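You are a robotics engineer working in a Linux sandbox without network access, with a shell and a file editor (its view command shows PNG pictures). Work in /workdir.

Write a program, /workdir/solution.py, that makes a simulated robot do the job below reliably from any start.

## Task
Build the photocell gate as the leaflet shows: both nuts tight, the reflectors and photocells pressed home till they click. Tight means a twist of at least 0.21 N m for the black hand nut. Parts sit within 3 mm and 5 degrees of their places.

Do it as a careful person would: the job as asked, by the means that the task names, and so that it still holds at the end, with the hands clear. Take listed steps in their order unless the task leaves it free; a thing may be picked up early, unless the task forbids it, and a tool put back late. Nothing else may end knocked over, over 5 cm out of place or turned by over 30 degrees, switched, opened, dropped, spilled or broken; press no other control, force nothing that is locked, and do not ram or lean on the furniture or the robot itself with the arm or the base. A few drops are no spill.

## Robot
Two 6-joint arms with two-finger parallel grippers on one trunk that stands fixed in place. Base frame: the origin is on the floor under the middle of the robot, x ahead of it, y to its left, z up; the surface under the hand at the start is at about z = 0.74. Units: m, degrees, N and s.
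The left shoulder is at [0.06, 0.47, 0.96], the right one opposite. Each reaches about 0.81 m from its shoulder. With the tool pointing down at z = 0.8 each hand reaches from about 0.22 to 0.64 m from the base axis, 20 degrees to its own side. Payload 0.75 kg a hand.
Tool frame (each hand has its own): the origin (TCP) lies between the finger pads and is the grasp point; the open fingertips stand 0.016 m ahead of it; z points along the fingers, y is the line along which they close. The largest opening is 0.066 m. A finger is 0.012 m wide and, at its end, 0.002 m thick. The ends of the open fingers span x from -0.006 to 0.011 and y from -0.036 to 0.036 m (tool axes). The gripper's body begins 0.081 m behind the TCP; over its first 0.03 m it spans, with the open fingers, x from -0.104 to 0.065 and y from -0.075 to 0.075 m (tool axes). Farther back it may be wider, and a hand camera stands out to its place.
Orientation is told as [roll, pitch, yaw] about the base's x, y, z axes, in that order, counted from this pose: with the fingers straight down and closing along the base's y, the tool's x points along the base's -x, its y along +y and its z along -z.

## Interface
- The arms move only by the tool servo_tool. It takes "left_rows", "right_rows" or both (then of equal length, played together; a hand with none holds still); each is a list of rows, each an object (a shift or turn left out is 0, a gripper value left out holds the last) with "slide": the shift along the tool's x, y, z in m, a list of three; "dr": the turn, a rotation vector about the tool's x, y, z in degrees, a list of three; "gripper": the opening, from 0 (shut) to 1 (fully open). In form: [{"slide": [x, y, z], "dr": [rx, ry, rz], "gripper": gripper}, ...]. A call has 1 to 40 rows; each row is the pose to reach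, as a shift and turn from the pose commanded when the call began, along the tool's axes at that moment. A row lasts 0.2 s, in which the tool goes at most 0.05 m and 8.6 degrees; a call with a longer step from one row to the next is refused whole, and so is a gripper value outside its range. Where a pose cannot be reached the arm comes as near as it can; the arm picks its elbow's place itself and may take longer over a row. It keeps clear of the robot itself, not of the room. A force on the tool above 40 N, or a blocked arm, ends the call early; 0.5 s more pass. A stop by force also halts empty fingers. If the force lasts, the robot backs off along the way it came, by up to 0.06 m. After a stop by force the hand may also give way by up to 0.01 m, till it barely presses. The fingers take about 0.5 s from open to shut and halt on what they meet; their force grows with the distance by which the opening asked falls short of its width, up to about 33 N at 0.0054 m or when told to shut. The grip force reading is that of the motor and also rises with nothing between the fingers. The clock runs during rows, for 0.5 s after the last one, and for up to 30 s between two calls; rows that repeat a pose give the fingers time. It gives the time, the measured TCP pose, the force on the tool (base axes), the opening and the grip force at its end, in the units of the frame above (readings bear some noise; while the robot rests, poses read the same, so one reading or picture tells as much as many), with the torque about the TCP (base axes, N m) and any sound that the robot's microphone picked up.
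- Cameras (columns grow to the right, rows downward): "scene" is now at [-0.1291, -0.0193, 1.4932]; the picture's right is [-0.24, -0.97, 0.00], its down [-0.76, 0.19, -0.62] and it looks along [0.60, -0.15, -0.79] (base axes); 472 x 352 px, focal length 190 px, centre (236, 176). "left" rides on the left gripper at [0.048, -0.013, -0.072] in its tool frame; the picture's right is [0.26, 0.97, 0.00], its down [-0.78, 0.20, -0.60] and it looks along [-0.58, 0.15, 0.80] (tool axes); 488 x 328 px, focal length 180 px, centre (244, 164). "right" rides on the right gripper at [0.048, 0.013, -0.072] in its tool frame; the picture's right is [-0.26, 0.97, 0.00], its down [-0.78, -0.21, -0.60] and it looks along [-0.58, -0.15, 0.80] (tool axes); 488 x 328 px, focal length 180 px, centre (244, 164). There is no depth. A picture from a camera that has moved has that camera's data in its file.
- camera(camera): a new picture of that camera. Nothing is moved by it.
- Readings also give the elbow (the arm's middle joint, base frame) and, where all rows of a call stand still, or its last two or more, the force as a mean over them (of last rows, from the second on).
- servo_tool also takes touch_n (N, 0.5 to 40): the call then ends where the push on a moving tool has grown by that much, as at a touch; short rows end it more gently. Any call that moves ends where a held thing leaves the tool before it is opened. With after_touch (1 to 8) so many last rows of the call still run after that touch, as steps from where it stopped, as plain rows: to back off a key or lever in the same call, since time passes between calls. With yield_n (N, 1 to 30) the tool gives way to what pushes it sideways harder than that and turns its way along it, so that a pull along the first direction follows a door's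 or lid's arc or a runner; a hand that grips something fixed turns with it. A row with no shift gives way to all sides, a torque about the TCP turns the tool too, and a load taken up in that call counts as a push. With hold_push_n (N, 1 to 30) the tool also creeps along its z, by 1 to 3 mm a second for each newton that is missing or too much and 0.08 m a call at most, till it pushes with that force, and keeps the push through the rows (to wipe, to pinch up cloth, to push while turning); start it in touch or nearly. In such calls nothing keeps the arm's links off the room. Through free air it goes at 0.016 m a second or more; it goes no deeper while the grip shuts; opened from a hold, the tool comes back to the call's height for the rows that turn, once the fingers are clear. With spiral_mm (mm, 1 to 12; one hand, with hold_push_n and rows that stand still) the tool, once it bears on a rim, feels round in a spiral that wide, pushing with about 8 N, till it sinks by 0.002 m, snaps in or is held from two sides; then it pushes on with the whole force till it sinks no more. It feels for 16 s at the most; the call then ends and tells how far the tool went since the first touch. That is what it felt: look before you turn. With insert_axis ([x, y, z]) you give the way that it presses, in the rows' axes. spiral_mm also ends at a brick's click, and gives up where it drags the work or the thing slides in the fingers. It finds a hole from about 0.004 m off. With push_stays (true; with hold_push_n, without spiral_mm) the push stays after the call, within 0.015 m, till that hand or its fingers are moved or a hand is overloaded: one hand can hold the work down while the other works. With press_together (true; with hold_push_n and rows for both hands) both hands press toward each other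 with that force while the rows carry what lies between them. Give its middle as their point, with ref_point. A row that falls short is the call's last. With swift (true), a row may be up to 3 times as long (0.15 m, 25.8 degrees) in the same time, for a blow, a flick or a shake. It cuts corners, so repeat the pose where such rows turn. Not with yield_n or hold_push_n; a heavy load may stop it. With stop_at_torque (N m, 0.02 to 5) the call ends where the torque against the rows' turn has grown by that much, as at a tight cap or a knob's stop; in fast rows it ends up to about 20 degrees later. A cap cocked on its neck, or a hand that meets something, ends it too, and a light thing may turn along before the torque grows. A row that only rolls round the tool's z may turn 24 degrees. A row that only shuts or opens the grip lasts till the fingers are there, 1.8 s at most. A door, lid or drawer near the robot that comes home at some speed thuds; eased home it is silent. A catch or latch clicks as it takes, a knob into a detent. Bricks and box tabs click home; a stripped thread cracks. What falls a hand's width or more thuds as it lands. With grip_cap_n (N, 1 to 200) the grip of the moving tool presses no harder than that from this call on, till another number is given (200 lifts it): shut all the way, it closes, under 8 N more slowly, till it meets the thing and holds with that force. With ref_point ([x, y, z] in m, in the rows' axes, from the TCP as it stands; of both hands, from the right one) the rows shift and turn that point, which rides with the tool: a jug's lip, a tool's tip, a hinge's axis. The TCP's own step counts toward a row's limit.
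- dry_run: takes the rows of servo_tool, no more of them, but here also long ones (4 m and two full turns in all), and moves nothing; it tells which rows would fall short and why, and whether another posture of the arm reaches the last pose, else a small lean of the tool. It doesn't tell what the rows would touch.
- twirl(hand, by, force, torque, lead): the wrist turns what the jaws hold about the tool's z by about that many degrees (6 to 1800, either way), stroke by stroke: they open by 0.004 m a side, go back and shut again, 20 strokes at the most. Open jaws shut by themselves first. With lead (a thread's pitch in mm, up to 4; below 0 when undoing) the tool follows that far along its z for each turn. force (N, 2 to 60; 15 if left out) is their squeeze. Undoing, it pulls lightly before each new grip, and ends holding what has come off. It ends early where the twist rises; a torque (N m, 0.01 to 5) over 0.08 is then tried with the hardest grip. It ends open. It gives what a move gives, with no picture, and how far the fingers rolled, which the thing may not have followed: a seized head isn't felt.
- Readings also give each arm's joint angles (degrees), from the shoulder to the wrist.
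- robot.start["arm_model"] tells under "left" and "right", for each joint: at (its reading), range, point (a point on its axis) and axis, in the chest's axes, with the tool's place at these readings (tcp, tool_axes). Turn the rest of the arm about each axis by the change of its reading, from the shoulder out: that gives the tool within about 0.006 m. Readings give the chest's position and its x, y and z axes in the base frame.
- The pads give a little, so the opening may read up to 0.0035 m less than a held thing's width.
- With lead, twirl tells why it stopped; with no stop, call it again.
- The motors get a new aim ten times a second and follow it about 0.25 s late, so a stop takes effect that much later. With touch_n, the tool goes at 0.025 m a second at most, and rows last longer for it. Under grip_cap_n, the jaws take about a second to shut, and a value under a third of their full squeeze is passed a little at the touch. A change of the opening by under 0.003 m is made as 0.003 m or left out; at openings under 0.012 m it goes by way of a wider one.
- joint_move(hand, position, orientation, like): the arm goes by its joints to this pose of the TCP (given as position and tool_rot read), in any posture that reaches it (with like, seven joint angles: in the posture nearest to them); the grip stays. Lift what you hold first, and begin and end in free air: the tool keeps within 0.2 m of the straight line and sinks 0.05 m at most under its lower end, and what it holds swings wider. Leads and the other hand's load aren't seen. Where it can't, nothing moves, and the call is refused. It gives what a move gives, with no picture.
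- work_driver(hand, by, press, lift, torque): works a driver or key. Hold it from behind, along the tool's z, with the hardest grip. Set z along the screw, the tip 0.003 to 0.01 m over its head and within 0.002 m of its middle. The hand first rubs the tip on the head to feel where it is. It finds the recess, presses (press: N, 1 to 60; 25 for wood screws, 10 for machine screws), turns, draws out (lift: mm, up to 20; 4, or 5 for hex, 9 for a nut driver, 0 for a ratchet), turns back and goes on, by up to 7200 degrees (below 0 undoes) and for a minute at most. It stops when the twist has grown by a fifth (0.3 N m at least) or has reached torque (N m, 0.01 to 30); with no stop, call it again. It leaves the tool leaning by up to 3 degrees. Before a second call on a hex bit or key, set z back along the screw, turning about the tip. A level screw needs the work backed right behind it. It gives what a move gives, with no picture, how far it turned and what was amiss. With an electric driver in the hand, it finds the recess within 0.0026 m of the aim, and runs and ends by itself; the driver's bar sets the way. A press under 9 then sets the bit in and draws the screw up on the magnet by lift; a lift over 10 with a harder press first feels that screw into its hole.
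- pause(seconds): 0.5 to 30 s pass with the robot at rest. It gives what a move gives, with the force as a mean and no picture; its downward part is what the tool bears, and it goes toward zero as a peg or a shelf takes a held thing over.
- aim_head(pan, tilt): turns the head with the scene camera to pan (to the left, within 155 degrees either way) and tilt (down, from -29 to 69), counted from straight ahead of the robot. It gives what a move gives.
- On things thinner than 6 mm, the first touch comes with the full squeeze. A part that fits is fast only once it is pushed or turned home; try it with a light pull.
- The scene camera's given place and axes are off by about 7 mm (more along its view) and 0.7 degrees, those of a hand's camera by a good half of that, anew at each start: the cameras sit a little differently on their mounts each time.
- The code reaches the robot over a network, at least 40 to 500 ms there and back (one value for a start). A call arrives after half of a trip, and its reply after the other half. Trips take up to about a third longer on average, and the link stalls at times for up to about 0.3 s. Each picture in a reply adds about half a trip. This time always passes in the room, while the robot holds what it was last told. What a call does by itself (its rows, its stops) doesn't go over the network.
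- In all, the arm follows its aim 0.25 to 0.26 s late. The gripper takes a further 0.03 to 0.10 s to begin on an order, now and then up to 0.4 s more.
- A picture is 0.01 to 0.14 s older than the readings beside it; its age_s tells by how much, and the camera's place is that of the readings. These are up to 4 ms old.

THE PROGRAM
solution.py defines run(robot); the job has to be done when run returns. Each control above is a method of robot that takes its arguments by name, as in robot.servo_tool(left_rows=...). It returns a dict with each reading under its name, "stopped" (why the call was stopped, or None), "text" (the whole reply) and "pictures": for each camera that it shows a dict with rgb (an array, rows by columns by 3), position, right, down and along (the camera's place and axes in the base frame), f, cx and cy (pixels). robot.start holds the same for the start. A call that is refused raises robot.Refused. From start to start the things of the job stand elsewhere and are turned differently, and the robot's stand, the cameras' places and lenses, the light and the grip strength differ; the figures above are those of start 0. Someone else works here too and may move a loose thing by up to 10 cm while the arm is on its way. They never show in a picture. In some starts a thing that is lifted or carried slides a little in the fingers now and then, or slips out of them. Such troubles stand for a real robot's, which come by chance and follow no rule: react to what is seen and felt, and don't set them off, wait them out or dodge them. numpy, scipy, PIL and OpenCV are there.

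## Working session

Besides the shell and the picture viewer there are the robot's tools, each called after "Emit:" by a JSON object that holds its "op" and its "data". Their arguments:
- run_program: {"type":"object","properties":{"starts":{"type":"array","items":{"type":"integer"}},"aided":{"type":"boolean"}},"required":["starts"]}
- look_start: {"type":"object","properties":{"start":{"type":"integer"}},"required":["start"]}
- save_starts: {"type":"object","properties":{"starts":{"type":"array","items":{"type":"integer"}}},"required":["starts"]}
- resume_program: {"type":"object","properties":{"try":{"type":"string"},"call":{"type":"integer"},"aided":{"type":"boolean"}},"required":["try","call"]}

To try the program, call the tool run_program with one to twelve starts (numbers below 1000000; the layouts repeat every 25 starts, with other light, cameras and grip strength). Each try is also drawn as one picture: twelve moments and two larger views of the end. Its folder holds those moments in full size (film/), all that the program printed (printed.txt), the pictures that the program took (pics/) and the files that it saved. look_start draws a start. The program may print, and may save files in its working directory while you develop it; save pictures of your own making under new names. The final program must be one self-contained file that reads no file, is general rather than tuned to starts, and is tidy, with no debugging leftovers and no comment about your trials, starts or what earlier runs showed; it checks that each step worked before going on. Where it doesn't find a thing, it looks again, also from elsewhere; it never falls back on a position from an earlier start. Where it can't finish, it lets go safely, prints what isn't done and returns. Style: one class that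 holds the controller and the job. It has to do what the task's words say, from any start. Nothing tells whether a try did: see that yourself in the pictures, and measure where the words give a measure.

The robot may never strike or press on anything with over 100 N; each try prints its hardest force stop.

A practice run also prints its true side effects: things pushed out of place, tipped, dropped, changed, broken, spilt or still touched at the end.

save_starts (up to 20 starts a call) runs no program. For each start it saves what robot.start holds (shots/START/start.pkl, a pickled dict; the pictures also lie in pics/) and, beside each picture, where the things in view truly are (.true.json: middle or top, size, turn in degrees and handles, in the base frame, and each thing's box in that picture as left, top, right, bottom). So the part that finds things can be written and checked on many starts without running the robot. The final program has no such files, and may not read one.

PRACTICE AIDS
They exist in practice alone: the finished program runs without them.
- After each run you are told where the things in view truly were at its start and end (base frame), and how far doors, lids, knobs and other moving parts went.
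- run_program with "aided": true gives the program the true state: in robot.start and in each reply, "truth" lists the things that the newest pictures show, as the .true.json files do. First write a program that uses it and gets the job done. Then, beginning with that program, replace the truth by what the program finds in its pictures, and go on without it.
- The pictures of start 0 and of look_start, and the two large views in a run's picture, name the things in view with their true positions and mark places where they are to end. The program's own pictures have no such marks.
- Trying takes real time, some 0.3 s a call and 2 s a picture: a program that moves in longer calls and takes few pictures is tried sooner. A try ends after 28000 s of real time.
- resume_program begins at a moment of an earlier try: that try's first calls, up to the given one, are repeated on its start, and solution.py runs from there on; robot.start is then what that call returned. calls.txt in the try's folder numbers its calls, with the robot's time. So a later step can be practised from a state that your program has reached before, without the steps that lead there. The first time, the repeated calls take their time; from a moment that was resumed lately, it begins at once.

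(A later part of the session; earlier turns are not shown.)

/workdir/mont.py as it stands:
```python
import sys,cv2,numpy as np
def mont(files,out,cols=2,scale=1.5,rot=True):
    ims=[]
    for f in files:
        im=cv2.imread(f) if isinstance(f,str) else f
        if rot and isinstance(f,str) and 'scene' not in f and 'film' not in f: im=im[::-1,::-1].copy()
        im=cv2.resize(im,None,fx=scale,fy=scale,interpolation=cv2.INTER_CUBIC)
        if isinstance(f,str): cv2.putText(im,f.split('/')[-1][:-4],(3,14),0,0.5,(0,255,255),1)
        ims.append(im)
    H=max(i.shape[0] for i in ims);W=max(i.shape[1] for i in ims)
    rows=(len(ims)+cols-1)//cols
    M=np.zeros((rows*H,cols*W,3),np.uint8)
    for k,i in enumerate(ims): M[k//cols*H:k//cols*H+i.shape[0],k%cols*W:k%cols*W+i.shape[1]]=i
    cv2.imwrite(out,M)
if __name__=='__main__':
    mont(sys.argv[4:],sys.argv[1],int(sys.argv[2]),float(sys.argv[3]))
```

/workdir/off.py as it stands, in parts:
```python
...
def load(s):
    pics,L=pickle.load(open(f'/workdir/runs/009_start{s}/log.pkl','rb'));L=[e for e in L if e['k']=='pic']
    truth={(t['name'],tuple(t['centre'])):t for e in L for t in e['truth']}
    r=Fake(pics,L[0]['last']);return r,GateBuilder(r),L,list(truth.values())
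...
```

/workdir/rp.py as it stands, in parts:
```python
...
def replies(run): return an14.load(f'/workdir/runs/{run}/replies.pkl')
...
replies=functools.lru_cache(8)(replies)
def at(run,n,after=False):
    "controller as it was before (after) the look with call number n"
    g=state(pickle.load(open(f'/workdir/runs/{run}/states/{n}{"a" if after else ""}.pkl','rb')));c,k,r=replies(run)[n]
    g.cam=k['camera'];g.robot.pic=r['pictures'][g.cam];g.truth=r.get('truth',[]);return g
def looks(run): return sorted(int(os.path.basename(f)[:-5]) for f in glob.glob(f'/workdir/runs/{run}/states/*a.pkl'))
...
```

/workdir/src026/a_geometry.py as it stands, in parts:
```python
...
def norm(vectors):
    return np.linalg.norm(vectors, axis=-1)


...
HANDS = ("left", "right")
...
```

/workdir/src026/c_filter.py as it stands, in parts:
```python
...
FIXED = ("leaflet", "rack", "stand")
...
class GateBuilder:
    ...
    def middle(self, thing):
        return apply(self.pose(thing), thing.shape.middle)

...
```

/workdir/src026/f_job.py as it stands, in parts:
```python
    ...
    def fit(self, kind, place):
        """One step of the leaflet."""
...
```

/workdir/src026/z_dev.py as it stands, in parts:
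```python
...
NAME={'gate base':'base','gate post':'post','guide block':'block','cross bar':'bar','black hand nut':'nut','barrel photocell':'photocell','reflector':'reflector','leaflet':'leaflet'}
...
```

```bash
cd /workdir; awk '/checkpoint post-108/{f=1} f' runs/026_start42/log.txt | grep -v "bear " | head -50 | cut -c1-200; grep survey runs/026_start42/log.txt; cat off.py
```

```text
[204 356s] checkpoint post-108_204
[204 356s] pick left post (632,237,745 y89 t1) lean 34
[215 372s]   SLID post [-2.7  0.3  0.3  1.5  1.4  0.4] 1 0.73 0.56
[215 372s]   holds 14.1 in hand off [-3.2  0.3 -0.   1.5  1.4  0.4] 0.73 0.56
[224 387s]     settle 5 [-0.3  1.7 -2.5] -> [-0.6 -1.1  0.1]
[224 387s]   lined up [0. 0.] post est [-107.4   -0.2  113.3] z-axis [-0.2  0.7] yaw -0.8 fit 0.88 0.35 0.72 TRUE [-106.6    1.5  116. ] tilt 3 yaw -1
[228 395s]   feel_in True sunk 11.6
[231 399s]   press_home False sunk 17.9
[236 406s]     settle 2 [-1.6  4.1 -1.9] -> [ 0.5  0.4 -0.5]
[236 406s]   lined up [0. 0.] post est [-108.3    0.5  114. ] z-axis [-0.1 -0.1] yaw -0.1 fit 0.91 0.31 0.71 TRUE [-106.5   -2.6  115. ] tilt 5 yaw -1
[240 414s]   feel_in True sunk 11.2
[243 418s]   press_home False sunk 16.7
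[246 422s]   SLID post [-3.1  0.4  2.8  0.1 -1.9  0.2] 1 0.83 0.30
[251 430s]     settle 5 [-1.9  6.6  0.4] -> [ 1.6 -1.2  1. ]
[257 437s]     settle 5 [ 1.8 -1.   1.3] -> [-0.1 -2.7  0.5]
[257 437s]   lined up [1.1 0.6] post est [-105.8   -2.1  113. ] z-axis [-0.2  0.2] yaw 0.2 fit 0.78 0.38 0.68 TRUE [-101.2   -7.6  114. ] tilt 4 yaw 0
[263 451s]   feel_in False sunk 3.8
[271 462s]     settle 5 [-1.   0.7 -1.1] -> [-3.3  0.4 -1.1]
[271 462s]   lined up [-1.4  0.4] post est [-108.5   -1.4  114.5] z-axis [0.3 0.2] yaw 0.6 fit 0.87 0.34 0.68 TRUE [-101.8   -6.3  118. ] tilt 4 yaw 0
[278 477s]   feel_in False sunk 5.9
[281 480s]   SLID post [-4.   0.1 -2.6 -0.4 -0.9  0.3] 1 0.86 0.33
[282 482s]     settle 1 [-0.4  3.6 -5.6] -> [-0.3 -0.2 -0.5]
[283 482s]     settle 0 [-0.6 -0.4 -0.7] -> [-0.6 -0.4 -0.7]
[283 482s]   lined up [ 0.9 -1.4] post est [-109.8   -0.8  114.1] z-axis [-0.3  0.2] yaw -0.3 fit 0.85 0.40 0.64 TRUE [-101.6   -8.6  115. ] tilt 6 yaw 0
[289 496s]   feel_in False sunk 4.2
[292 499s]   SLID post [-0.6  0.2 -0.2 -0.1 -6.8 -0.2] 1 0.85 0.31
[294 503s]     settle 2 [-3.3  9.9 -3.6] -> [-0.6  0.3  0.4]
[295 503s]     settle 0 [-0.6 -0.1  0.5] -> [-0.6 -0.1  0.5]
[295 503s]   lined up [0.3 1.9] post est [-106.6   -1.7  113. ] z-axis [-0.  -0.1] yaw 0.2 fit 0.86 0.51 0.61 TRUE [-98.4  -8.8 116. ] tilt 6 yaw 1
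[301 518s]   feel_in False sunk 6.8
[304 521s]   SLID post [-0.7  0.   1.7 -0.3 -7.1 -0. ] 1 0.73 0.43
[305 523s]     settle 1 [-4.1  9.8 -1.9] -> [-0.5 -0.4  0.3]
[306 523s]   SLID post [ 3.3 -0.2 -5.2 -0.3 -5.1 -0.3] 1 0.81 0.52
[307 525s]     settle 1 [-1.3  2.1 -5. ] -> [-0.4 -0.1 -1. ]
[308 525s]     settle 0 [-0.2 -0.3 -1. ] -> [-0.2 -0.3 -1. ]
[308 525s]   lined up [-1.6 -1.3] post est [-108.8    1.8  114.4] z-axis [-0.4  0.1] yaw 0.2 fit 0.81 0.69 0.56 TRUE [-102.3   -5.   117. ] tilt 5 yaw 0
[314 540s]   feel_in False sunk 4.1
[317 543s]   SLID post [-1.6  0.2  7.2 -0.3 -6.4  0. ] 1 0.71 0.62
[322 551s]     settle 5 [-3.   9.4  3.5] -> [-0.3 -1.2  0.9]
[324 553s]     settle 1 [-0.4 -1.3  0.9] -> [0.4 0.2 0.6]
[324 553s]   lined up [ 2.2 -0.2] post est [-109.2   -1.4  112.9] z-axis [-0.2  0.1] yaw -0.1 fit 0.69 0.80 0.56 TRUE [-100.7   -8.9  123. ] tilt 4 yaw 0
[328 558s]   feel_in True sunk 10.5
[331 562s]   press_home False sunk 11.3
[334 566s]   SLID post [-1.4 -0.1 -2.   0.4  7.7 -0. ] 1 0.75 0.65
[339 574s]     settle 5 [ 3.9 -8.6 -3.6] -> [-1.2 -1.  -1.3]
[339 574s]   lined up [-1.6  1.8] post est [-105.6   -0.2  114.7] z-axis [-0.3  0.4] yaw 0.0 fit 0.75 0.65 0.54 TRUE [-98.3  -5.6 127. ] tilt 1 yaw 0
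[343 579s]   feel_in True sunk 9.4
[346 583s]   press_home False sunk 10.2
[349 586s]   SLID post [-2.  -0.  -6.7 -0.   6.3  0. ] 1 0.77 0.51
[352 592s]     settle 3 [ 3.5 -8.4 -8. ] -> [-0.5  0.2 -2.1]
[27 60s] survey ['photocell'] bas(432,-90,741 y-168 t0)t3 pos(630,237,745 y89 t1)t3 pos(631,289,745 y90 t0)t3 bar(640,85,740 y105 t0)t3 blo(484,78,740 y149 t0)t3 blo(506,335,740 y24 t0)t3 ref(427,-278,740 y-0 t0)t3 ref(530,173,740 y-0 t0)t3 ref(593,-209,740 y-0 t0)t3 nut(541,-285,740 y2 t0)t3 nut(592,-395,740 y-1 t0)t3 pho(685,-391,740 y-0 t0)t3 pho(791,-313,740 y0 t0)t3 nut(696,-286,756 y28 t88)t1 pho(683,-298,755 y-1 t19)t0
# offline replay of logged pictures through the filter
import os,pickle,sys,time,numpy as np,cv2
cv2.setNumThreads(1)
src=''.join(open(f'/workdir/src/{f}.py').read() for f in('a_geometry','b_models','b_parts','b_vision','c_filter','d_motion','e_plan','f_job') if os.path.exists(f'/workdir/src/{f}.py'))
os.makedirs(f'/tmp/g{os.getpid()}',exist_ok=True);open(f'/tmp/g{os.getpid()}/gate_src.py','w').write(src);sys.path.insert(0,f'/tmp/g{os.getpid()}')
from gate_src import *
import gate_src as G
from mont import mont
np.set_printoptions(linewidth=200,suppress=True,precision=2)
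NAME={'gate base':'base','gate post':'post','guide block':'block','cross bar':'bar','black hand nut':'nut','barrel photocell':'photocell','reflector':'reflector','leaflet':'leaflet'}
class Fake:
    def __init__(s,pics,last): s.start=dict(last,pictures=pics)
    def camera(s,camera): return {'pictures':{camera:s.pic}}
def draw(g,view,rgb,scale=2):
    m=cv2.resize(rgb[...,::-1],None,fx=scale,fy=scale,interpolation=cv2.INTER_CUBIC);L=[]
    for t,pose,e in g.outlines(view,g.things):
        col=(255,255,0) if g.fits(t.fit) else (255,0,255)
        for u in e.pixels: cv2.circle(m,tuple(int(round(((a+.5)*scale-.5)*16)) for a in u),8,col,-1,cv2.LINE_AA,4)
        L.append((e.pixels.mean(0)*scale,t))
    flip=view.camera!='scene'
    if flip: m=m[::-1,::-1].copy()
    for u,t in L:
        if flip: u=np.array(m.shape[1::-1])-u
        if t.fit: cv2.putText(m,f'{t.kind[:3]} {t.fit.match*100:.0f} {t.fit.fill*100:.0f}',(int(u[0])+8,int(u[1])+25),0,.4,(0,255,255),1,cv2.LINE_AA)
    return m
def load(s):
    pics,L=pickle.load(open(f'/workdir/runs/009_start{s}/log.pkl','rb'));L=[e for e in L if e['k']=='pic']
    truth={(t['name'],tuple(t['centre'])):t for e in L for t in e['truth']}
    r=Fake(pics,L[0]['last']);return r,GateBuilder(r),L,list(truth.values())
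def report(g,truth):
    out=[];used=set()
    for t in truth:
        c=[x for x in g.all_of(NAME[t['name']]) if norm(g.middle(x)-t['centre'])<.04]
        if not c: out.append(f"MISSING {t['name']} {t['centre']}");continue
        x=min(c,key=lambda x:norm(g.middle(x)-t['centre']));used.add(id(x));out.append(f"{x.kind[:3]}{np.round((g.middle(x)-t['centre'])*1e3).astype(int)}")
    for x in g.things:
        if id(x) not in used and x.kind not in FIXED: out.append(f"EXTRA {x.kind} {np.round(g.middle(x)*1e3).astype(int)} t{x.trust}")
    return ' '.join(out)+' '+' '.join(f'{x.kind}{np.round(g.middle(x)*1e3).astype(int)}t{x.trust}' for x in g.things if x.kind in('rack','stand'))
if __name__=='__main__':
    for s in map(int,sys.argv[1:]):
        r,g,L,truth=load(s);ims=[];t0=time.time()
        for e in L:
            r.pic=e['pic'];g.reading=e['last'];v=g.look(e['h']);ims.append(draw(g,v,e['pic']['rgb']))
        print(s,'%.1fs'%(time.time()-t0),report(g,truth))
        pickle.dump(ims,open(f'/tmp/ims{s}.pkl','wb'))
```

```bash
cd /workdir; python3 -c "
from mont import *
import glob
def f(s,n):
    c=sorted(glob.glob(f'runs/026_start{s}/seen/*.jpg'));return [x for x in c if int(x[-8:-4])<=n][-1]
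mont([f(42,n) for n in (206,208,215,219,236,257)],'/tmp/m.jpg',2,1,0)
"
```

```text
(no output)
```

View /tmp/m.jpg

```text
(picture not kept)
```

```bash
cd /workdir; awk '/checkpoint reflector0/{f=1} f' runs/026_start46/log.txt | head -75 | cut -c1-190; echo; grep -A22 "661 1442" runs/026_start44/log.txt | cut -c1-190
```

```text
[114 230s] checkpoint reflector0_114
[114 230s] pick right reflector (430,-174,740 y-0 t0) lean 0
[125 254s]   holds 28.3 in hand off [-0.2 -0.1 -1.6  0.2  0.6 -0. ] 0.98 0.99
[132 268s]   put at (340,20,740 y45 t0) now (338,21,740 y46 t0) 0.93 1.00
[132 268s] pick left reflector (338,21,740 y46 t0) lean 0
[143 294s]   holds 28.6 in hand off [ 0.5  0.3 -2.5  0.1  0.4 -0. ] 1.00 0.99
[147 303s]     settle 0 [ 0.  -0.1 -0.3] -> [ 0.  -0.1 -0.3]
[147 303s]   lined up [0. 0.] reflector est [ 0.   0.  31.6] z-axis [-0.3  0.4] yaw 29.8 fit 0.99 0.99 0.71 TRUE [ 0.1 -1.4 32. ] tilt 1 yaw 28
[149 307s]   feel_in True sunk 4.6
[151 310s]     bear 12 w 0 moved [-0.   0.1 -0.4] foot [ 0.5  1.  14. ] [-2.5, 2.5, 11.1]
[152 311s]     bear 20 w 0 moved [ 0.1 -0.6 -0.7] foot [-0.1  1.4 13.3] [0.4, 0.4, 20.4]
[153 312s]     bear 27 w 0 moved [ 0.1  0.  -0. ] foot [-0.1  1.3 13.3] [-0.9, 1.8, 29.4]
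[154 314s]     bear 33 w 0 moved [ 0.   0.1 -0.1] foot [-0.1  1.2 13.2] [-3.4, 2.6, 38.3]
[155 315s]     bear 0 w 0 moved [-0.2 -0.   0.2] foot [ 0.1  1.4 13.4] [0.5, -0.3, -2.3]
[155 315s]   press_home False sunk 6.6
[158 319s]     settle 0 [-0.   0.2 -1.3] -> [-0.   0.2 -1.3]
[158 319s]   lined up [0. 0.] reflector est [-0.2  0.1 32.6] z-axis [-0.4 -0.2] yaw 30.1 fit 0.99 0.99 0.71 TRUE [-1.3 -1.5 33. ] tilt 0 yaw 28
[161 328s]     bear 12 w 2 moved [-1.3 -0.  -4.6] foot [ 0.7  1.8 14.3] [2.3, -1.9, 5.0]
[161 328s]   feel_in True sunk 5.7
[163 330s]     bear 12 w 0 moved [ 0.   0.1 -0.1] foot [ 0.6  1.7 14.2] [-2.8, 2.4, 11.3]
[164 332s]     bear 20 w 0 moved [ 0.5 -0.3 -0.7] foot [ 0.1  1.5 13.5] [-0.6, 1.7, 21.7]
[165 333s]     bear 27 w 0 moved [ 0.1  0.1 -0.1] foot [ 0.2  1.4 13.4] [2.4, -0.6, 30.2]
[166 334s]     bear 33 w 0 moved [-0.   0.1 -0.1] foot [ 0.2  1.3 13.3] [0.8, 0.5, 38.4]
[167 336s]     bear 0 w 0 moved [-0.2 -0.4  0.2] foot [ 0.1  1.8 13.5] [0.0, 0.0, 2.4]
[167 336s]   press_home False sunk 6.5
[172 344s]     settle 2 [ 0.8 -0.2 -1.4] -> [-0.1  0.  -1.4]
[172 344s]   lined up [0.9 0.8] reflector est [-0.  -1.3 32.7] z-axis [-0.2  0. ] yaw 29.7 fit 1.00 0.99 0.71 TRUE [-0.5 -2.2 33. ] tilt 0 yaw 28
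[175 352s]     bear 12 w 2 moved [ 0.1 -0.  -0.1] foot [-1.6 -1.6 19.8] [-1.4, 2.7, 10.8]
[177 358s]     bear 12 w 4 moved [-2.6 -0.4 -4.7] foot [-0.5  0.7 15. ] [0.6, -0.3, 2.6]
[177 358s]   feel_in True sunk 5.0
[179 360s]     bear 12 w 0 moved [-0.1  0.1 -0.1] foot [-0.4  0.7 14.6] [0.5, -0.3, 7.9]
[180 362s]     bear 20 w 0 moved [-0.6  0.1 -1.1] foot [ 0.1  1.1 13.5] [1.7, -1.6, 16.6]
[181 363s]     bear 27 w 0 moved [ 0.1  0.1 -0.1] foot [ 0.1  1.  13.4] [-2.0, 1.0, 29.0]
[182 364s]     bear 33 w 0 moved [ 0.1 -0.  -0. ] foot [-0.   1.  13.4] [-1.6, 2.5, 38.1]
[183 366s]     bear 0 w 0 moved [-0.  -0.3  0.3] foot [-0.3  1.2 13.7] [2.8, -2.6, -0.3]
[183 366s]   press_home False sunk 6.3
[191 379s]     settle 5 [-0.5  0.7 -2.4] -> [ 0.8 -0.7 -0.3]
[191 379s]   lined up [-1.5 -0. ] reflector est [ 2.   1.3 31.6] z-axis [-0.1  0.1] yaw 30.1 fit 0.99 0.99 0.69 TRUE [-0.6 -0.8 34. ] tilt 5 yaw 31
[194 383s]   feel_in True sunk 5.1
[196 386s]     bear 12 w 0 moved [-0.   0.  -0.1] foot [-0.5  1.1 15. ] [-2.8, 2.7, 12.1]
[197 387s]     bear 20 w 0 moved [ 0.1 -0.  -0.1] foot [-0.5  1.1 14.9] [-0.3, -0.3, 23.9]
[198 389s]     bear 27 w 0 moved [ 0.1  0.1 -0.1] foot [-0.5  0.9 14.8] [1.1, 0.6, 32.2]
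[199 390s]     bear 33 w 0 moved [-0.   0.1 -0. ] foot [-0.4  0.9 14.7] [-0.3, 1.0, 37.7]
[200 391s]     bear 0 w 0 moved [-0.2 -0.4  0.2] foot [-0.5  1.3 14.9] [0.4, -0.6, 1.9]
[200 391s]   press_home False sunk 5.1
[204 398s]     settle 1 [-0.6  0.  -2.1] -> [-0.4 -0.1 -0.1]
[204 398s]   lined up [ 1.3 -1.1] reflector est [-1.8 -0.7 31.4] z-axis [-0.2  0.1] yaw 30.1 fit 1.00 0.99 0.69 TRUE [-3.3 -2.4 34. ] tilt 3 yaw 31
SETBACK the reflector has slid too far in the fingers
[211 411s]   put at (340,20,744 y47 t0) now (342,22,740 y47 t0) 0.93 0.99
[212 413s] checkpoint reflector0_212
[212 413s] pick left reflector (342,22,740 y47 t0) lean 0
[222 428s]   holds 28.1 in hand off [ 0.3  0.4 -2.2  0.1  0.6 -0. ] 1.00 0.99
[227 439s]     settle 1 [ 0.5 -0.6 -0.5] -> [ 0.4  0.5 -0.3]
[227 439s]   lined up [0. 0.] reflector est [-0.1  0.6 31.6] z-axis [-0.1 -0.1] yaw 30.1 fit 1.00 0.99 0.68 TRUE [ 0.1 -1.4 33. ] tilt 1 yaw 31
[230 446s]     bear 12 w 2 moved [ 0.   0.1 -0.1] foot [ 0.3 -0.9 19.5] [-2.6, 3.4, 12.0]
[232 452s]     bear 12 w 4 moved [-1.9 -1.  -5.3] foot [ 0.5  1.3 14.2] [1.7, -1.3, -0.5]
[232 452s]   feel_in True sunk 5.8
[234 455s]     bear 12 w 0 moved [ 0.1 -0.  -0.2] foot [ 0.5  1.3 13.8] [-2.2, 1.7, 9.1]
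[235 456s]     bear 20 w 0 moved [ 0.5 -0.4 -1. ] foot [-0.1  1.2 12.8] [3.4, -3.3, 19.5]
[236 458s]     bear 27 w 0 moved [ 0.1  0.1 -0.1] foot [-0.1  1.1 12.7] [0.2, -0.5, 30.5]
[237 459s]     bear 33 w 0 moved [-0. -0. -0.] foot [-0.1  1.1 12.7] [-3.3, 3.0, 35.5]
[238 460s]     bear 0 w 0 moved [-0.3 -0.2  0.1] foot [-0.1  1.5 12.8] [3.5, -1.0, -0.2]
[238 460s]   press_home False sunk 7.2
[244 470s]     settle 3 [-0.5  0.6 -1.6] -> [-0.1  0.2 -1.5]
[244 470s]   lined up [0. 0.] reflector est [-0.2 -0.  32.8] z-axis [-0.3 -0.3] yaw 30.1 fit 1.00 0.99 0.67 TRUE [-1.3 -1.5 33. ] tilt 0 yaw 31
[246 473s]   feel_in True sunk 4.2
[248 476s]     bear 12 w 0 moved [ 0.   0.2 -0.4] foot [ 0.   1.  14.1] [1.5, 0.2, 8.0]
[249 477s]     bear 20 w 0 moved [-0.1 -0.  -1. ] foot [ 0.1  1.1 13.1] [1.3, -3.0, 21.1]
[250 479s]     bear 27 w 0 moved [ 0.1  0.1 -0.1] foot [ 0.1  1.  13. ] [-2.0, 2.4, 29.9]
[251 480s]     bear 33 w 0 moved [ 0.1 -0.   0. ] foot [ 0.   0.9 13. ] [-1.9, 0.7, 37.1]
[252 482s]     bear 0 w 0 moved [-0.2 -0.3  0.2] foot [-0.   1.3 13.2] [2.4, -1.3, -4.3]
[252 482s]   press_home False sunk 6.8
[260 494s]     settle 5 [-0.7  0.2 -1.8] -> [-0.2  0.8 -1.9]
[260 494s]   lined up [0.9 0.8] reflector est [-0.6 -1.  33.2] z-axis [-0.2 -0.5] yaw 30.5 fit 1.00 0.99 0.69 TRUE [-0.4 -3.6 33. ] tilt 0 yaw 31
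[263 502s]     bear 12 w 2 moved [-0.  0. -0.] foot [-0.4 -1.3 20.1] [-2.4, 2.9, 12.2]

[661 1442s]   SLID photocell [-2.3  0.1  0.1  0.9 -0.5 -0.1] 1 0.79 0.68
[661 1442s]   holds 16.8 in hand off [-2.   0.2 -1.5  0.9 -0.3 -0.1] 0.79 0.68
[663 1448s]   SLID photocell [ -1.8  -0.2  20.1  -2.8 -17.6  -0.7] 1 0.63 0.50
[666 1452s]   SLID photocell [-1.2  0.2  1.8 -0.1 -0.2  0. ] 2 0.41 0.50
SETBACK it is not clear how the photocell sits in the fingers
[668 1460s]   SLID photocell [ -3.6  -0.1   0.1  -0.4 -10.2  -0. ] 1 0.76 0.50
[673 1467s]   put at (520,460,740 y74 t0) now (524,461,740 y74 t0) 0.17 0.50
[674 1469s] checkpoint photocell-52_674
[674 1469s] pick left photocell (387,-6,748 y-128 t84) lean 24
[684 1492s]   SLID photocell [ 0.4  0.1  1.7  1.2  2.4 -0.7] 1 0.85 0.85
[684 1492s]   holds 16.6 in hand off [ 0.   0.2  0.7  1.2  2.3 -0.7] 0.85 0.85
[687 1504s]   SLID photocell [ 0.7 -0.1 -1.3 -0.5 -1.8  0.1] 1 0.90 0.84
[692 1512s]   put at (340,20,740 y-28 t0) now (342,21,740 y-28 t0) 0.84 0.50
[692 1512s] pick left photocell (342,21,740 y-28 t0) lean 0
[700 1527s]   SLID photocell [-1.8  0.1 -0.2  0.7 -0.4 -0.1] 1 0.81 0.66
[700 1527s]   holds 16.8 in hand off [-2.6  0.2 -1.6  0.7 -0.7 -0.1] 0.81 0.66
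[709 1543s]     settle 5 [-1.4  0.8 -1.4] -> [ 0.1  1.2 -0.8]
[709 1543s]   lined up [0. 0.] photocell est [-51.1  -0.1 189.3] z-axis [-0.   0.2] yaw 30.4 fit 0.80 0.60 0.77 TRUE [-52.8  -0.9 193. ] tilt 1 yaw -34
[711 1546s]   feel_in False sunk 2.3
[716 1553s]     settle 2 [ 1.  -0.4 -1.4] -> [-0.2 -0.1 -1. ]
[716 1553s]   lined up [0. 0.] photocell est [-51.8  -0.3 189.5] z-axis [0.7 0.5] yaw 29.9 fit 0.82 0.63 0.76 TRUE [-52.7  -3.1 193. ] tilt 1 yaw -38
[718 1556s]   feel_in False sunk 2.6
[722 1561s]     settle 1 [ 2.9 -0.6 -0.1] -> [ 0.6 -0.3 -1.3]
[722 1561s]   lined up [-1.1  0.5] photocell est [-52.   -2.7 189.8] z-axis [ 0.  -0.1] yaw 30.3 fit 0.76 0.62 0.74 TRUE [-52.7  -5.3 192. ] tilt 1 yaw -39
```

```bash
cd /workdir; awk '/288 543s/{f=1} f' runs/026_start46/log.txt | head -48 | cut -c1-170; echo; for s in 36 37 42 47 26 40 41 43 44 45 46 48; do echo "== $s"; awk '/pick left reflector/{p=1} /holds/{if(p)h=$0} /pick left post/{exit} /bear/{b=b" "$4":"$(NF-3)} /lined up/{b=""} /press_home/{print substr(h,index(h,"holds"),55), b, $4,$6}' runs/026_start$s/log.txt; done
```

```text
[288 543s]     settle 5 [ 0.  -0.2 -1.7] -> [-1.2  1.3 -1.8]
[288 543s]   lined up [ 1.3 -1.1] reflector est [-3.4 -0.4 33.1] z-axis [ 0.5 -0.3] yaw 30.5 fit 1.00 0.99 0.67 TRUE [-1.9 -2.3 33. ] tilt 2 yaw 32
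SETBACK the reflector has slid too far in the fingers
[295 556s]   put at (340,20,744 y47 t0) now (340,21,740 y46 t0) 0.89 0.99
[296 558s] checkpoint reflector0_296
[296 558s] pick left reflector (340,21,740 y46 t0) lean 0
[306 573s]   holds 27.9 in hand off [-1.7  0.3 -2.4  0.4  0.6 -0. ] 1.00 0.99
[315 590s]     settle 5 [ 1.3 -2.  -0.2] -> [-1.2  1.2 -0.5]
[315 590s]   lined up [0. 0.] reflector est [-1.7 -0.2 31.8] z-axis [0.3 0.3] yaw 30.1 fit 0.99 0.99 0.66 TRUE [ 1.5 -1.3 33. ] tilt 0 yaw 32
[318 598s]     bear 12 w 2 moved [-0.7  0.7 -4.1] foot [ 0.3  1.  13.9] [5.6, -2.9, 5.7]
[318 598s]   feel_in True sunk 6.1
[320 601s]     bear 12 w 0 moved [ 0.1  0.1 -0.1] foot [ 0.1  0.9 14. ] [-1.5, 2.1, 11.1]
  [321] servo_tool: heard: snap
[321 602s]     bear 20 w 0 moved [ 0.2 -0.1 -1.3] foot [-0.1  0.8 12.7] [1.0, 0.2, 19.1]
[322 603s]     bear 0 w 0 moved [-0.1 -0.2 -0. ] foot [-0.2  1.  12.7] [1.8, -3.1, -1.7]
[322 603s]   press_home True sunk 7.3
[326 609s]   accept? reflector est [ 0.4  0.  20.8] z-axis [ 0.8 -0.2] yaw -0.1 fit 1.00 0.99 1.00 TRUE [-0.  0. 21.] tilt 0 yaw 32
[326 609s] DONE reflector 0
[327 611s] checkpoint reflector52_327
[327 611s] pick right reflector (441,-370,740 y1 t0) lean 0
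[337 631s]   holds 28.1 in hand off [ 1.3 -0.  -0.6  0.2  0.1 -0.2] 0.99 0.99
[344 649s]   put at (340,20,740 y45 t0) now (338,21,740 y47 t0) 0.95 1.00
[344 649s] pick left reflector (338,21,740 y47 t0) lean 0
[353 673s]   holds 28.6 in hand off [-2.   0.3 -2.  -0.1  0.5 -0.1] 0.99 0.99
[360 687s]     settle 3 [-2.5  1.1 -3.2] -> [-0.2  0.3 -0.2]
[360 687s]   lined up [0. 0.] reflector est [51.6  0.  31.5] z-axis [-0.1  0.1] yaw 29.9 fit 0.95 0.99 0.71 TRUE [49.3 -3.5 35. ] tilt 1 yaw 24
[363 694s]     bear 12 w 2 moved [-2.2 -0.2 -3.7] foot [52.1  1.4 15.3] [1.8, -3.4, 0.3]
[363 694s]   feel_in True sunk 4.7
[365 697s]     bear 12 w 0 moved [-0.6 -0.3 -1.4] foot [51.9  1.6 13.6] [-0.8, 0.0, 4.7]
  [366] servo_tool: heard: snap
[366 699s]     bear 20 w 0 moved [ 0.2  0.1 -1.3] foot [51.9  1.3 12.3] [1.9, 0.1, 18.4]
[367 700s]     bear 0 w 0 moved [-0.1 -0.2 -0. ] foot [51.8  1.6 12.3] [2.8, -0.2, -3.5]
[367 700s]   press_home True sunk 7.7
[371 705s]   accept? reflector est [52.5  0.1 20.8] z-axis [1.  0.3] yaw 0.1 fit 0.89 0.99 1.00 TRUE [51.9 -0.4 21. ] tilt 0 yaw 24
[371 705s] DONE reflector 52
[372 707s] checkpoint post-108_372
[372 707s] pick left post (568,241,745 y89 t0) lean 0
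[380 724s]   SLID post [-2.   0.1 -1.1  0.1  1.1  0.7] 1 0.80 0.60
[380 724s]   holds 14.1 in hand off [-2.   0.1 -2.6  0.1  0.8  0.7] 0.80 0.60
[384 731s]     settle 0 [ 0.5 -0.1  1.1] -> [ 0.5 -0.1  1.1]
[384 731s]   lined up [0. 0.] post est [-107.9    0.1  112.4] z-axis [-0.2 -0.1] yaw -0.4 fit 0.79 0.75 0.64 TRUE [-107.2   -0.1  114. ] tilt 1 yaw 1
[387 736s]   feel_in True sunk 12.8
[389 740s]     bear 12 w 0 moved [ 0.1  0.  -0.5] foot [-108.2    1.    11.8] [1.8, -1.2, 14.8]
[390 741s]     bear 0 w 0 moved [ 0.  -0.   0.2] foot [-108.2    1.    12. ] [-1.4, 1.3, 0.6]
[390 741s]   press_home True sunk 25.7
[394 746s]   accept? post est [-109.    -1.3   82.1] z-axis [-0.7  0.4] yaw 3.5 fit 0.77 0.77 0.86 TRUE [-108.6   -0.3   85. ] tilt 0 yaw 1
[394 746s] DONE post -108
[395 748s] checkpoint post108_395

== 36
holds 29.1 in hand off [-1.   0.1 -1.4 -0.1  0.3 -0. ]   12:17.4] 12:] 20:13.5] 27:12.5] 0:12.8] True 7.2
holds 28.2 in hand off [-1.8  0.1 -0.6  0.2  0.1 -0. ]   12:] 12:15.1] 20:13.5] 27:] 0:12.3] True 7.7
holds 28.8 in hand off [-1.5  0.  -1.2 -0.2  0.2 -0. ]   12:17.1] 12:14.4] 20:13.8] 27:12.7] 0:] True 7.0
== 37
holds 28.4 in hand off [ 0.2 -0.  -1.7 -0.   0.6  0. ]   12:14.2] 12:13.6] 20:12.3] 0:12.4] True 7.6
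holds 28.4 in hand off [-0.3  0.  -1.6  0.  -0.  -0.1]   12:] 20:12.6] 0:12.8] True 7.2
holds 28.8 in hand off [-1.2 -0.  -1.2 -0.2  0.1  0. ]   12:] 20:12.7] 0:12.9] True 7.1
== 42
holds 28.8 in hand off [ 0.6  0.  -1.5 -0.1  0.4 -0. ]   12:13.9] 20:12.6] 0:12.6] True 7.4
holds 28.8 in hand off [-0.7  0.1 -2.6 -0.   0.5 -0. ]   12:13.9] 20:12.5] 0:12.7] True 7.3
holds 28.5 in hand off [-0.  -0.   0.4 -0.2  0.7 -0. ]   12:14.5] 20:13.3] 27:11.4] 0:11.4] True 8.6
== 47
holds 28.9 in hand off [ 0.2  0.1 -0.3  0.6 -0.3 -0. ]   12:13.8] 12:13.5] 20:12.2] 0:12.3] True 7.7
holds 28.3 in hand off [-1.1  0.3 -2.3  0.3 -0.1  0. ]   12:13.9] 20:12.7] 0:12.8] True 7.2
holds 28.9 in hand off [-1.1  0.2 -1.8  0.1 -0.1  0. ]   12:] 12:15.1] 20:13.8] 27:12.3] 0:12.4] True 7.6
== 26
holds 28.2 in hand off [ 1.1  0.2  0.   0.2 -0.   0.1]   12:14.5] 12:13.9] 20:12.4] 0:12.3] True 7.7
holds 28.2 in hand off [ 0.2  0.2 -0.9 -0.   0.6  0.1]   12:14.1] 12:13.9] 20:13.1] 0:] True 7.0
holds 28.2 in hand off [ 0.5  0.1 -0.2 -0.2  0.2  0. ]   12:13.8] 12:] 20:12.6] 0:12.6] True 7.4
== 40
holds 28.7 in hand off [ 0.7  0.1 -1.2  0.2  0.3  0. ]   12:13.8] 12:13.7] 20:12.3] 0:12.2] True 7.8
holds 28.3 in hand off [-0.1  0.2 -0.1  0.2  0.6 -0. ]   12:14.2] 12:] 20:12.9] 0:12.7] True 7.3
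holds 28.3 in hand off [ 0.2  0.2 -0.9  0.6  0.8  0. ]   12:16.5] 12:14.6] 20:13.6] 0:12.9] True 7.1
== 41
holds 28.6 in hand off [ 0.1  0.2 -2.3  0.2 -0.2 -0.1]   12:14.4] 12:14.2] 20:12.9] 0:] True 7.0
holds 28.8 in hand off [ 0.5  0.2 -1.5 -0.2  0.3  0. ]   12:15.7] 12:] 20:] 0:13.2] True 6.8
holds 28.6 in hand off [ 1.7  0.1 -2.7 -0.9  0.3  0. ]   12:19.7] 12:17.5] 12:13.9] 20:12.8] 0:] True 7.0
== 43
holds 27.5 in hand off [-1.9  0.3 -3.1  0.7 -0.2  0.1]   12:16.1] 12:13.9] 20:12.9] 0:13.1] True 6.9
holds 28.2 in hand off [-2.6  0.2 -1.4  0.2 -0.1 -0.1]   12:] 20:13.3] 27:11.9] 0:12.3] True 7.7
holds 28.9 in hand off [-1.4  0.2 -2.5  0.3  0.5 -0.2]   12:13.2] 20:] 0:12.3] True 7.7
== 44
holds 29.0 in hand off [-0.2  0.2 -1.2 -0.1  0.5 -0. ]   12:14.2] 20:12.9] 0:12.8] True 7.2
holds 28.3 in hand off [-1.6  0.3 -2.6  0.2  0.6  0.1]   12:14.9] 12:] 20:12.9] 0:12.8] True 7.2
holds 28.3 in hand off [-2.4  0.2 -0.2 -0.1 -0.2  0. ]   12:14.4] 12:] 20:12.7] 0:12.6] True 7.4
== 45
holds 28.6 in hand off [ 0.5  0.2 -0.9  0.2  0.2 -0. ]   12:14.9] 12:] 20:12.2] 0:12.4] True 7.6
holds 28.6 in hand off [-0.6  0.2 -2.   0.2  0.  -0.1]   12:13.7] 20:12.6] 0:12.8] True 7.2
holds 28.6 in hand off [-0.1  0.2 -1.4  0.2  0.  -0. ]   12:15.9] 12:] 20:12.9] 0:] True 7.0
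== 46
holds 28.6 in hand off [-0.4  0.3 -1.1  0.   0.3 -0.1]   12:14.6] 12:14.6] 20:13.4] 0:13.4] True 6.6
holds 28.6 in hand off [ 0.5  0.3 -2.5  0.1  0.4 -0. ]   12:] 20:13.3] 27:13.3] 33:13.2] 0:13.4] False 6.6
holds 28.6 in hand off [ 0.5  0.3 -2.5  0.1  0.4 -0. ]   12:14.3] 12:14.2] 20:13.5] 27:13.4] 33:13.3] 0:13.5] False 6.5
holds 28.6 in hand off [ 0.5  0.3 -2.5  0.1  0.4 -0. ]   12:19.8] 12:] 12:14.6] 20:13.5] 27:13.4] 33:13.4] 0:13.7] False 6.3
holds 28.6 in hand off [ 0.5  0.3 -2.5  0.1  0.4 -0. ]   12:] 20:14.9] 27:14.8] 33:14.7] 0:14.9] False 5.1
holds 28.1 in hand off [ 0.3  0.4 -2.2  0.1  0.6 -0. ]   12:19.5] 12:14.2] 12:13.8] 20:12.8] 27:12.7] 33:12.7] 0:12.8] False 7.2
holds 28.1 in hand off [ 0.3  0.4 -2.2  0.1  0.6 -0. ]   12:14.1] 20:13.1] 27:] 33:] 0:13.2] False 6.8
holds 28.1 in hand off [ 0.3  0.4 -2.2  0.1  0.6 -0. ]   12:14.6] 20:14.5] 27:14.5] 33:14.4] 0:14.7] False 5.3
holds 27.9 in hand off [-1.7  0.3 -2.4  0.4  0.6 -0. ]   12:13.9] 12:] 20:12.7] 0:12.7] True 7.3
holds 28.6 in hand off [-2.   0.3 -2.  -0.1  0.5 -0.1]   12:15.3] 12:13.6] 20:12.3] 0:12.3] True 7.7
== 48
holds 28.4 in hand off [-0.4  0.2 -2.4  0.4 -0.1 -0. ]   12:15.3] 12:] 20:12.3] 0:12.7] True 7.3
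holds 28.5 in hand off [ 1.1  0.  -1.9 -0.2  0.5  0. ]   12:14.7] 12:13.5] 20:12.3] 0:12.6] True 7.4
holds 28.2 in hand off [-0.2  0.1 -1.1  0.1 -0.1 -0. ]   12:13.5] 20:12.3] 0:12.7] True 7.3
```

```bash
cd /workdir; grep "pick\|put at\|search\|SETB\|DONE" runs/026_start44/log.txt | awk '/DONE nut 108/{f=1} f' | cut -c1-200; python3 -c "
from mont import *
import glob
def f(s,n):
    c=sorted(glob.glob(f'runs/026_start{s}/seen/*.jpg'));return [x for x in c if int(x[-8:-4])<=n][-1]
mont([f(44,n) for n in (655,661,663,666,668,673)],'/tmp/m.jpg',3,.65,0)
"
```

```text
[628 1377s] DONE nut 108
[629 1378s] pick right photocell (434,-104,740 y1 t0) lean 0
[648 1415s]   put at (320,20,740 y17 t0) now (319,19,740 y17 t0) 0.82 0.66
[648 1415s] pick left photocell (319,19,740 y17 t0) lean 0
SETBACK it is not clear how the photocell sits in the fingers
[673 1467s]   put at (520,460,740 y74 t0) now (524,461,740 y74 t0) 0.17 0.50
[674 1469s] pick left photocell (387,-6,748 y-128 t84) lean 24
[692 1512s]   put at (340,20,740 y-28 t0) now (342,21,740 y-28 t0) 0.84 0.50
[692 1512s] pick left photocell (342,21,740 y-28 t0) lean 0
[763 1616s] DONE photocell -52
[764 1618s] pick right photocell (621,-177,740 y0 t0) lean 15
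[783 1655s]   put at (340,20,740 y45 t0) now (339,21,740 y46 t0) 0.84 0.65
[783 1655s] pick left photocell (339,21,740 y46 t0) lean 0
[830 1733s] DONE photocell 0
[831 1735s] pick left photocell (512,460,747 y-94 t84) lean 28
[847 1766s]   put at (340,500,740 y-99 t0) now (342,501,740 y-99 t0) 0.86 0.64
[847 1766s] pick left photocell (342,501,740 y-99 t0) lean 0
[896 1840s] DONE photocell 52
```

View /tmp/m.jpg

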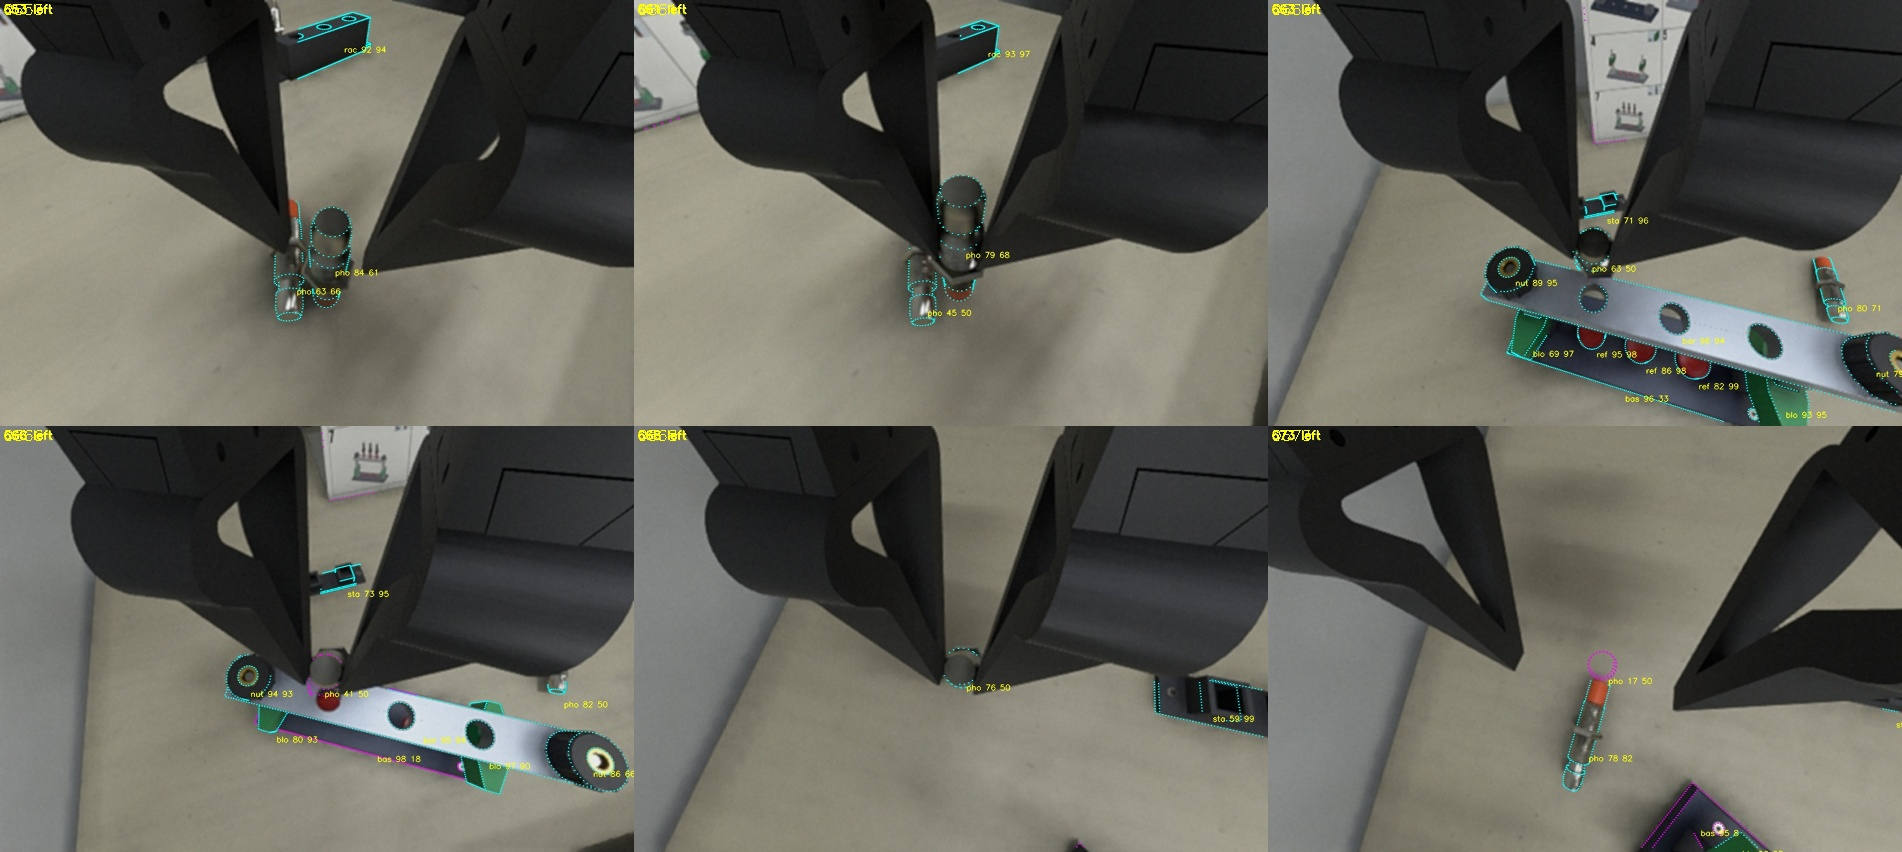

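```bash
cd /workdir; export OMP_NUM_THREADS=1 OPENBLAS_NUM_THREADS=1; cat > ev.py <<'E'
# events: things that truly moved / tipped while not handled
from rp import *
for run in sys.argv[1:]:
    R=an14.load(f'/workdir/runs/{run}/replies.pkl');last={};print('==',run)
    for n,(c,k,r) in enumerate(R):
        if c not in('camera','start'): continue
        for t in r.get('truth',[]):
            key=t.get('id') or t['name']
            if t['centre'][2]<.775 and t['name'] in('barrel photocell','gate post') or t['tilt']>30 and t['centre'][2]<.78:
                kk=(t['name'],tuple(np.round(np.array(t['centre'])[:2]/.03)))
                if kk not in last: last[kk]=n;print(n,t['name'],t['centre'],t['tilt'])
E
python3 ev.py $(ls runs | grep ^026); grep "pick\|put at\|search\|SETB\|DONE\|tow" runs/026_start44/log.txt | head -16 | cut -c1-200
```

```text
== 026_start26
0 barrel photocell [0.661, -0.349, 0.753] 90
732 barrel photocell [0.341, 0.019, 0.767] 91
737 barrel photocell [0.349, 0.013, 0.752] 84
== 026_start36
== 026_start37
== 026_start40
== 026_start41
275 gate post [0.362, 0.106, 0.747] 90
== 026_start42
== 026_start43
== 026_start44
335 barrel photocell [0.36, 0.023, 0.753] 84
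673 barrel photocell [0.475, 0.466, 0.753] 84
== 026_start45
== 026_start46
438 guide block [0.508, 0.212, 0.754] 90
== 026_start47
== 026_start48
[27 60s] tow base (384,99,741 y178 t0) 20.2 ('left', '(350,264,741 y-118 t0)', ['block', 'block'])
[27 60s] pick left block (392,215,740 y163 t0) lean 0
[43 92s]   put at (560,460,740 y179 t0) now (561,461,740 y178 t0) 0.95 0.98
[43 92s] tow base (384,98,741 y178 t0) 20.3 ('left', '(350,264,741 y-117 t0)', ['block'])
[43 92s] pick left block (425,305,740 y47 t0) lean 0
[58 118s]   put at (460,500,740 y4 t0) now (460,502,740 y5 t0) 0.93 0.98
[58 118s] tow base (384,98,741 y178 t0) 20.3 ('left', '(350,264,741 y-117 t0)', [])
[86 160s] pick left reflector (346,9,740 y0 t0) lean 0
[112 199s] DONE reflector -52
[113 201s] pick right reflector (492,-18,740 y1 t0) lean 15
[130 236s]   put at (320,20,740 y17 t0) now (320,19,740 y16 t0) 0.95 1.00
[130 236s] pick left reflector (320,19,740 y16 t0) lean 0
[159 290s] DONE reflector 0
[160 292s] pick right reflector (490,-347,739 y1 t0) lean 0
[177 326s]   put at (300,0,740 y48 t0) now (298,-0,740 y48 t0) 0.97 1.00
[177 326s] pick left reflector (298,-0,740 y48 t0) lean 0
```

```bash
cd /workdir; export OMP_NUM_THREADS=1 OPENBLAS_NUM_THREADS=1; cat > st1.py <<'E'
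# fit statistics of logged looks against the truth
from rp import *
out=[]
for run in sys.argv[2:]:
    R=replies(run)
    for n in looks(run):
        g=at(run,n,True);T=[t for t in g.truth if t['name'] in NAME]
        if not T: continue
        ds=[]
        for t in g.things:
            c=[np.array(x['centre']) for x in T if NAME[x['name']]==t.kind]
            if c and t.kind not in FIXED: ds.append((t,min(c,key=lambda c:norm(c-g.middle(t)))-g.middle(t)))
        good=[d for t,d in ds if norm(d)<.04]
        if not good: continue
        off=np.median(good,0)
        for t in g.things:
            if t.fit and t.kind not in FIXED:
                d=[norm(d-off) for x,d in ds if x is t];out.append((run,n,g.cam,t.kind,t.parent in HANDS,t.fit.match,t.fit.fill,t.fit.size,t.fit.share,d[0] if d else np.nan))
    replies.cache_clear()
pickle.dump(out,open(sys.argv[1],'wb'))
E
python3 st1.py /tmp/s1.pkl $(ls runs | grep ^026); python3 - <<'E'
import pickle,numpy as np
o=pickle.load(open('/tmp/s1.pkl','rb'));print(len(o))
for kind in ('base','post','block','bar','nut','reflector','photocell'):
    a=np.array([x[5:] for x in o if x[3]==kind and x[7]>10]);ok=a[:,4]<.008;bad=a[:,4]>.015
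    print(kind,len(a),'ok',ok.sum(),'bad',bad.sum(),'nan',np.isnan(a[:,4]).sum())
    for nm,m in(('ok',ok),('bad',bad)):
        H=np.histogram2d(a[m,0],a[m,1],[[0,.3,.45,.6,.7,.8,1.01],[0,.15,.25,.5,1.01]])[0].astype(int)
        print('  ',nm,' | '.join(' '.join(f'{v:3d}' for v in row) for row in H))
E
```

```text
10324
base 1134 ok 1127 bad 3 nan 0
   ok   8   1   9   0 |  15   1  42   0 |   7   0   7   2 |   5   2   5   4 |   4   5   7  13 |  95  83 328 484
   bad   1   1   1   0 |   0   0   0   0 |   0   0   0   0 |   0   0   0   0 |   0   0   0   0 |   0   0   0   0
post 1078 ok 1055 bad 8 nan 0
   ok   2   1   0   0 |   0   1   3  10 |   0   0   0   7 |   1   0   7  30 |   3   9  31 136 |  30  40 156 588
   bad   3   1   0   0 |   0   0   0   0 |   0   1   0   0 |   0   0   0   1 |   0   0   1   0 |   0   0   0   1
block 1529 ok 1509 bad 5 nan 0
   ok   0   0   0   2 |   0   0   0   5 |   0   0   0   4 |   0   0   0   6 |   0   0   0  47 |   0   2   2 1441
   bad   1   1   0   0 |   0   0   2   0 |   0   0   0   0 |   0   0   0   1 |   0   0   0   0 |   0   0   0   0
bar 1130 ok 1006 bad 123 nan 0
   ok   0   0   0   2 |   0   0   0   1 |   0   0   0   1 |   0   0   1   1 |   0   0   0  11 |   0   4   8 977
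   bad  13   4   0   0 |   0   1  13   1 |   0   0  14  11 |   0   0   0  20 |   0   0   0  27 |   0   0   0  19
nut 1105 ok 1023 bad 43 nan 0
   ok   0   0   0   0 |   0   0   0   0 |   0   0   0   3 |   0   0   0   5 |   0   0   0  93 |   2   0   1 919
   bad   6   0   0   0 |   0   2   3   3 |   1   0   3   3 |   0   0   1   3 |   0   0   2   4 |   0   0   1  11
reflector 1792 ok 1777 bad 1 nan 0
   ok   1   0   3   7 |   0   0   8   9 |   0   0   1  10 |   0   0   0  28 |   0   0   0  87 |   0   0   0 1623
   bad   1   0   0   0 |   0   0   0   0 |   0   0   0   0 |   0   0   0   0 |   0   0   0   0 |   0   0   0   0
photocell 1536 ok 1447 bad 30 nan 0
   ok   0   0   0   1 |   0   0   0   2 |   0   0   0  13 |   0   0   4  64 |   0   0   7 270 |   0   1  15 1070
   bad   8   2   3   8 |   0   0   0   2 |   0   0   1   3 |   0   0   0   0 |   0   0   1   1 |   0   0   0   1
```

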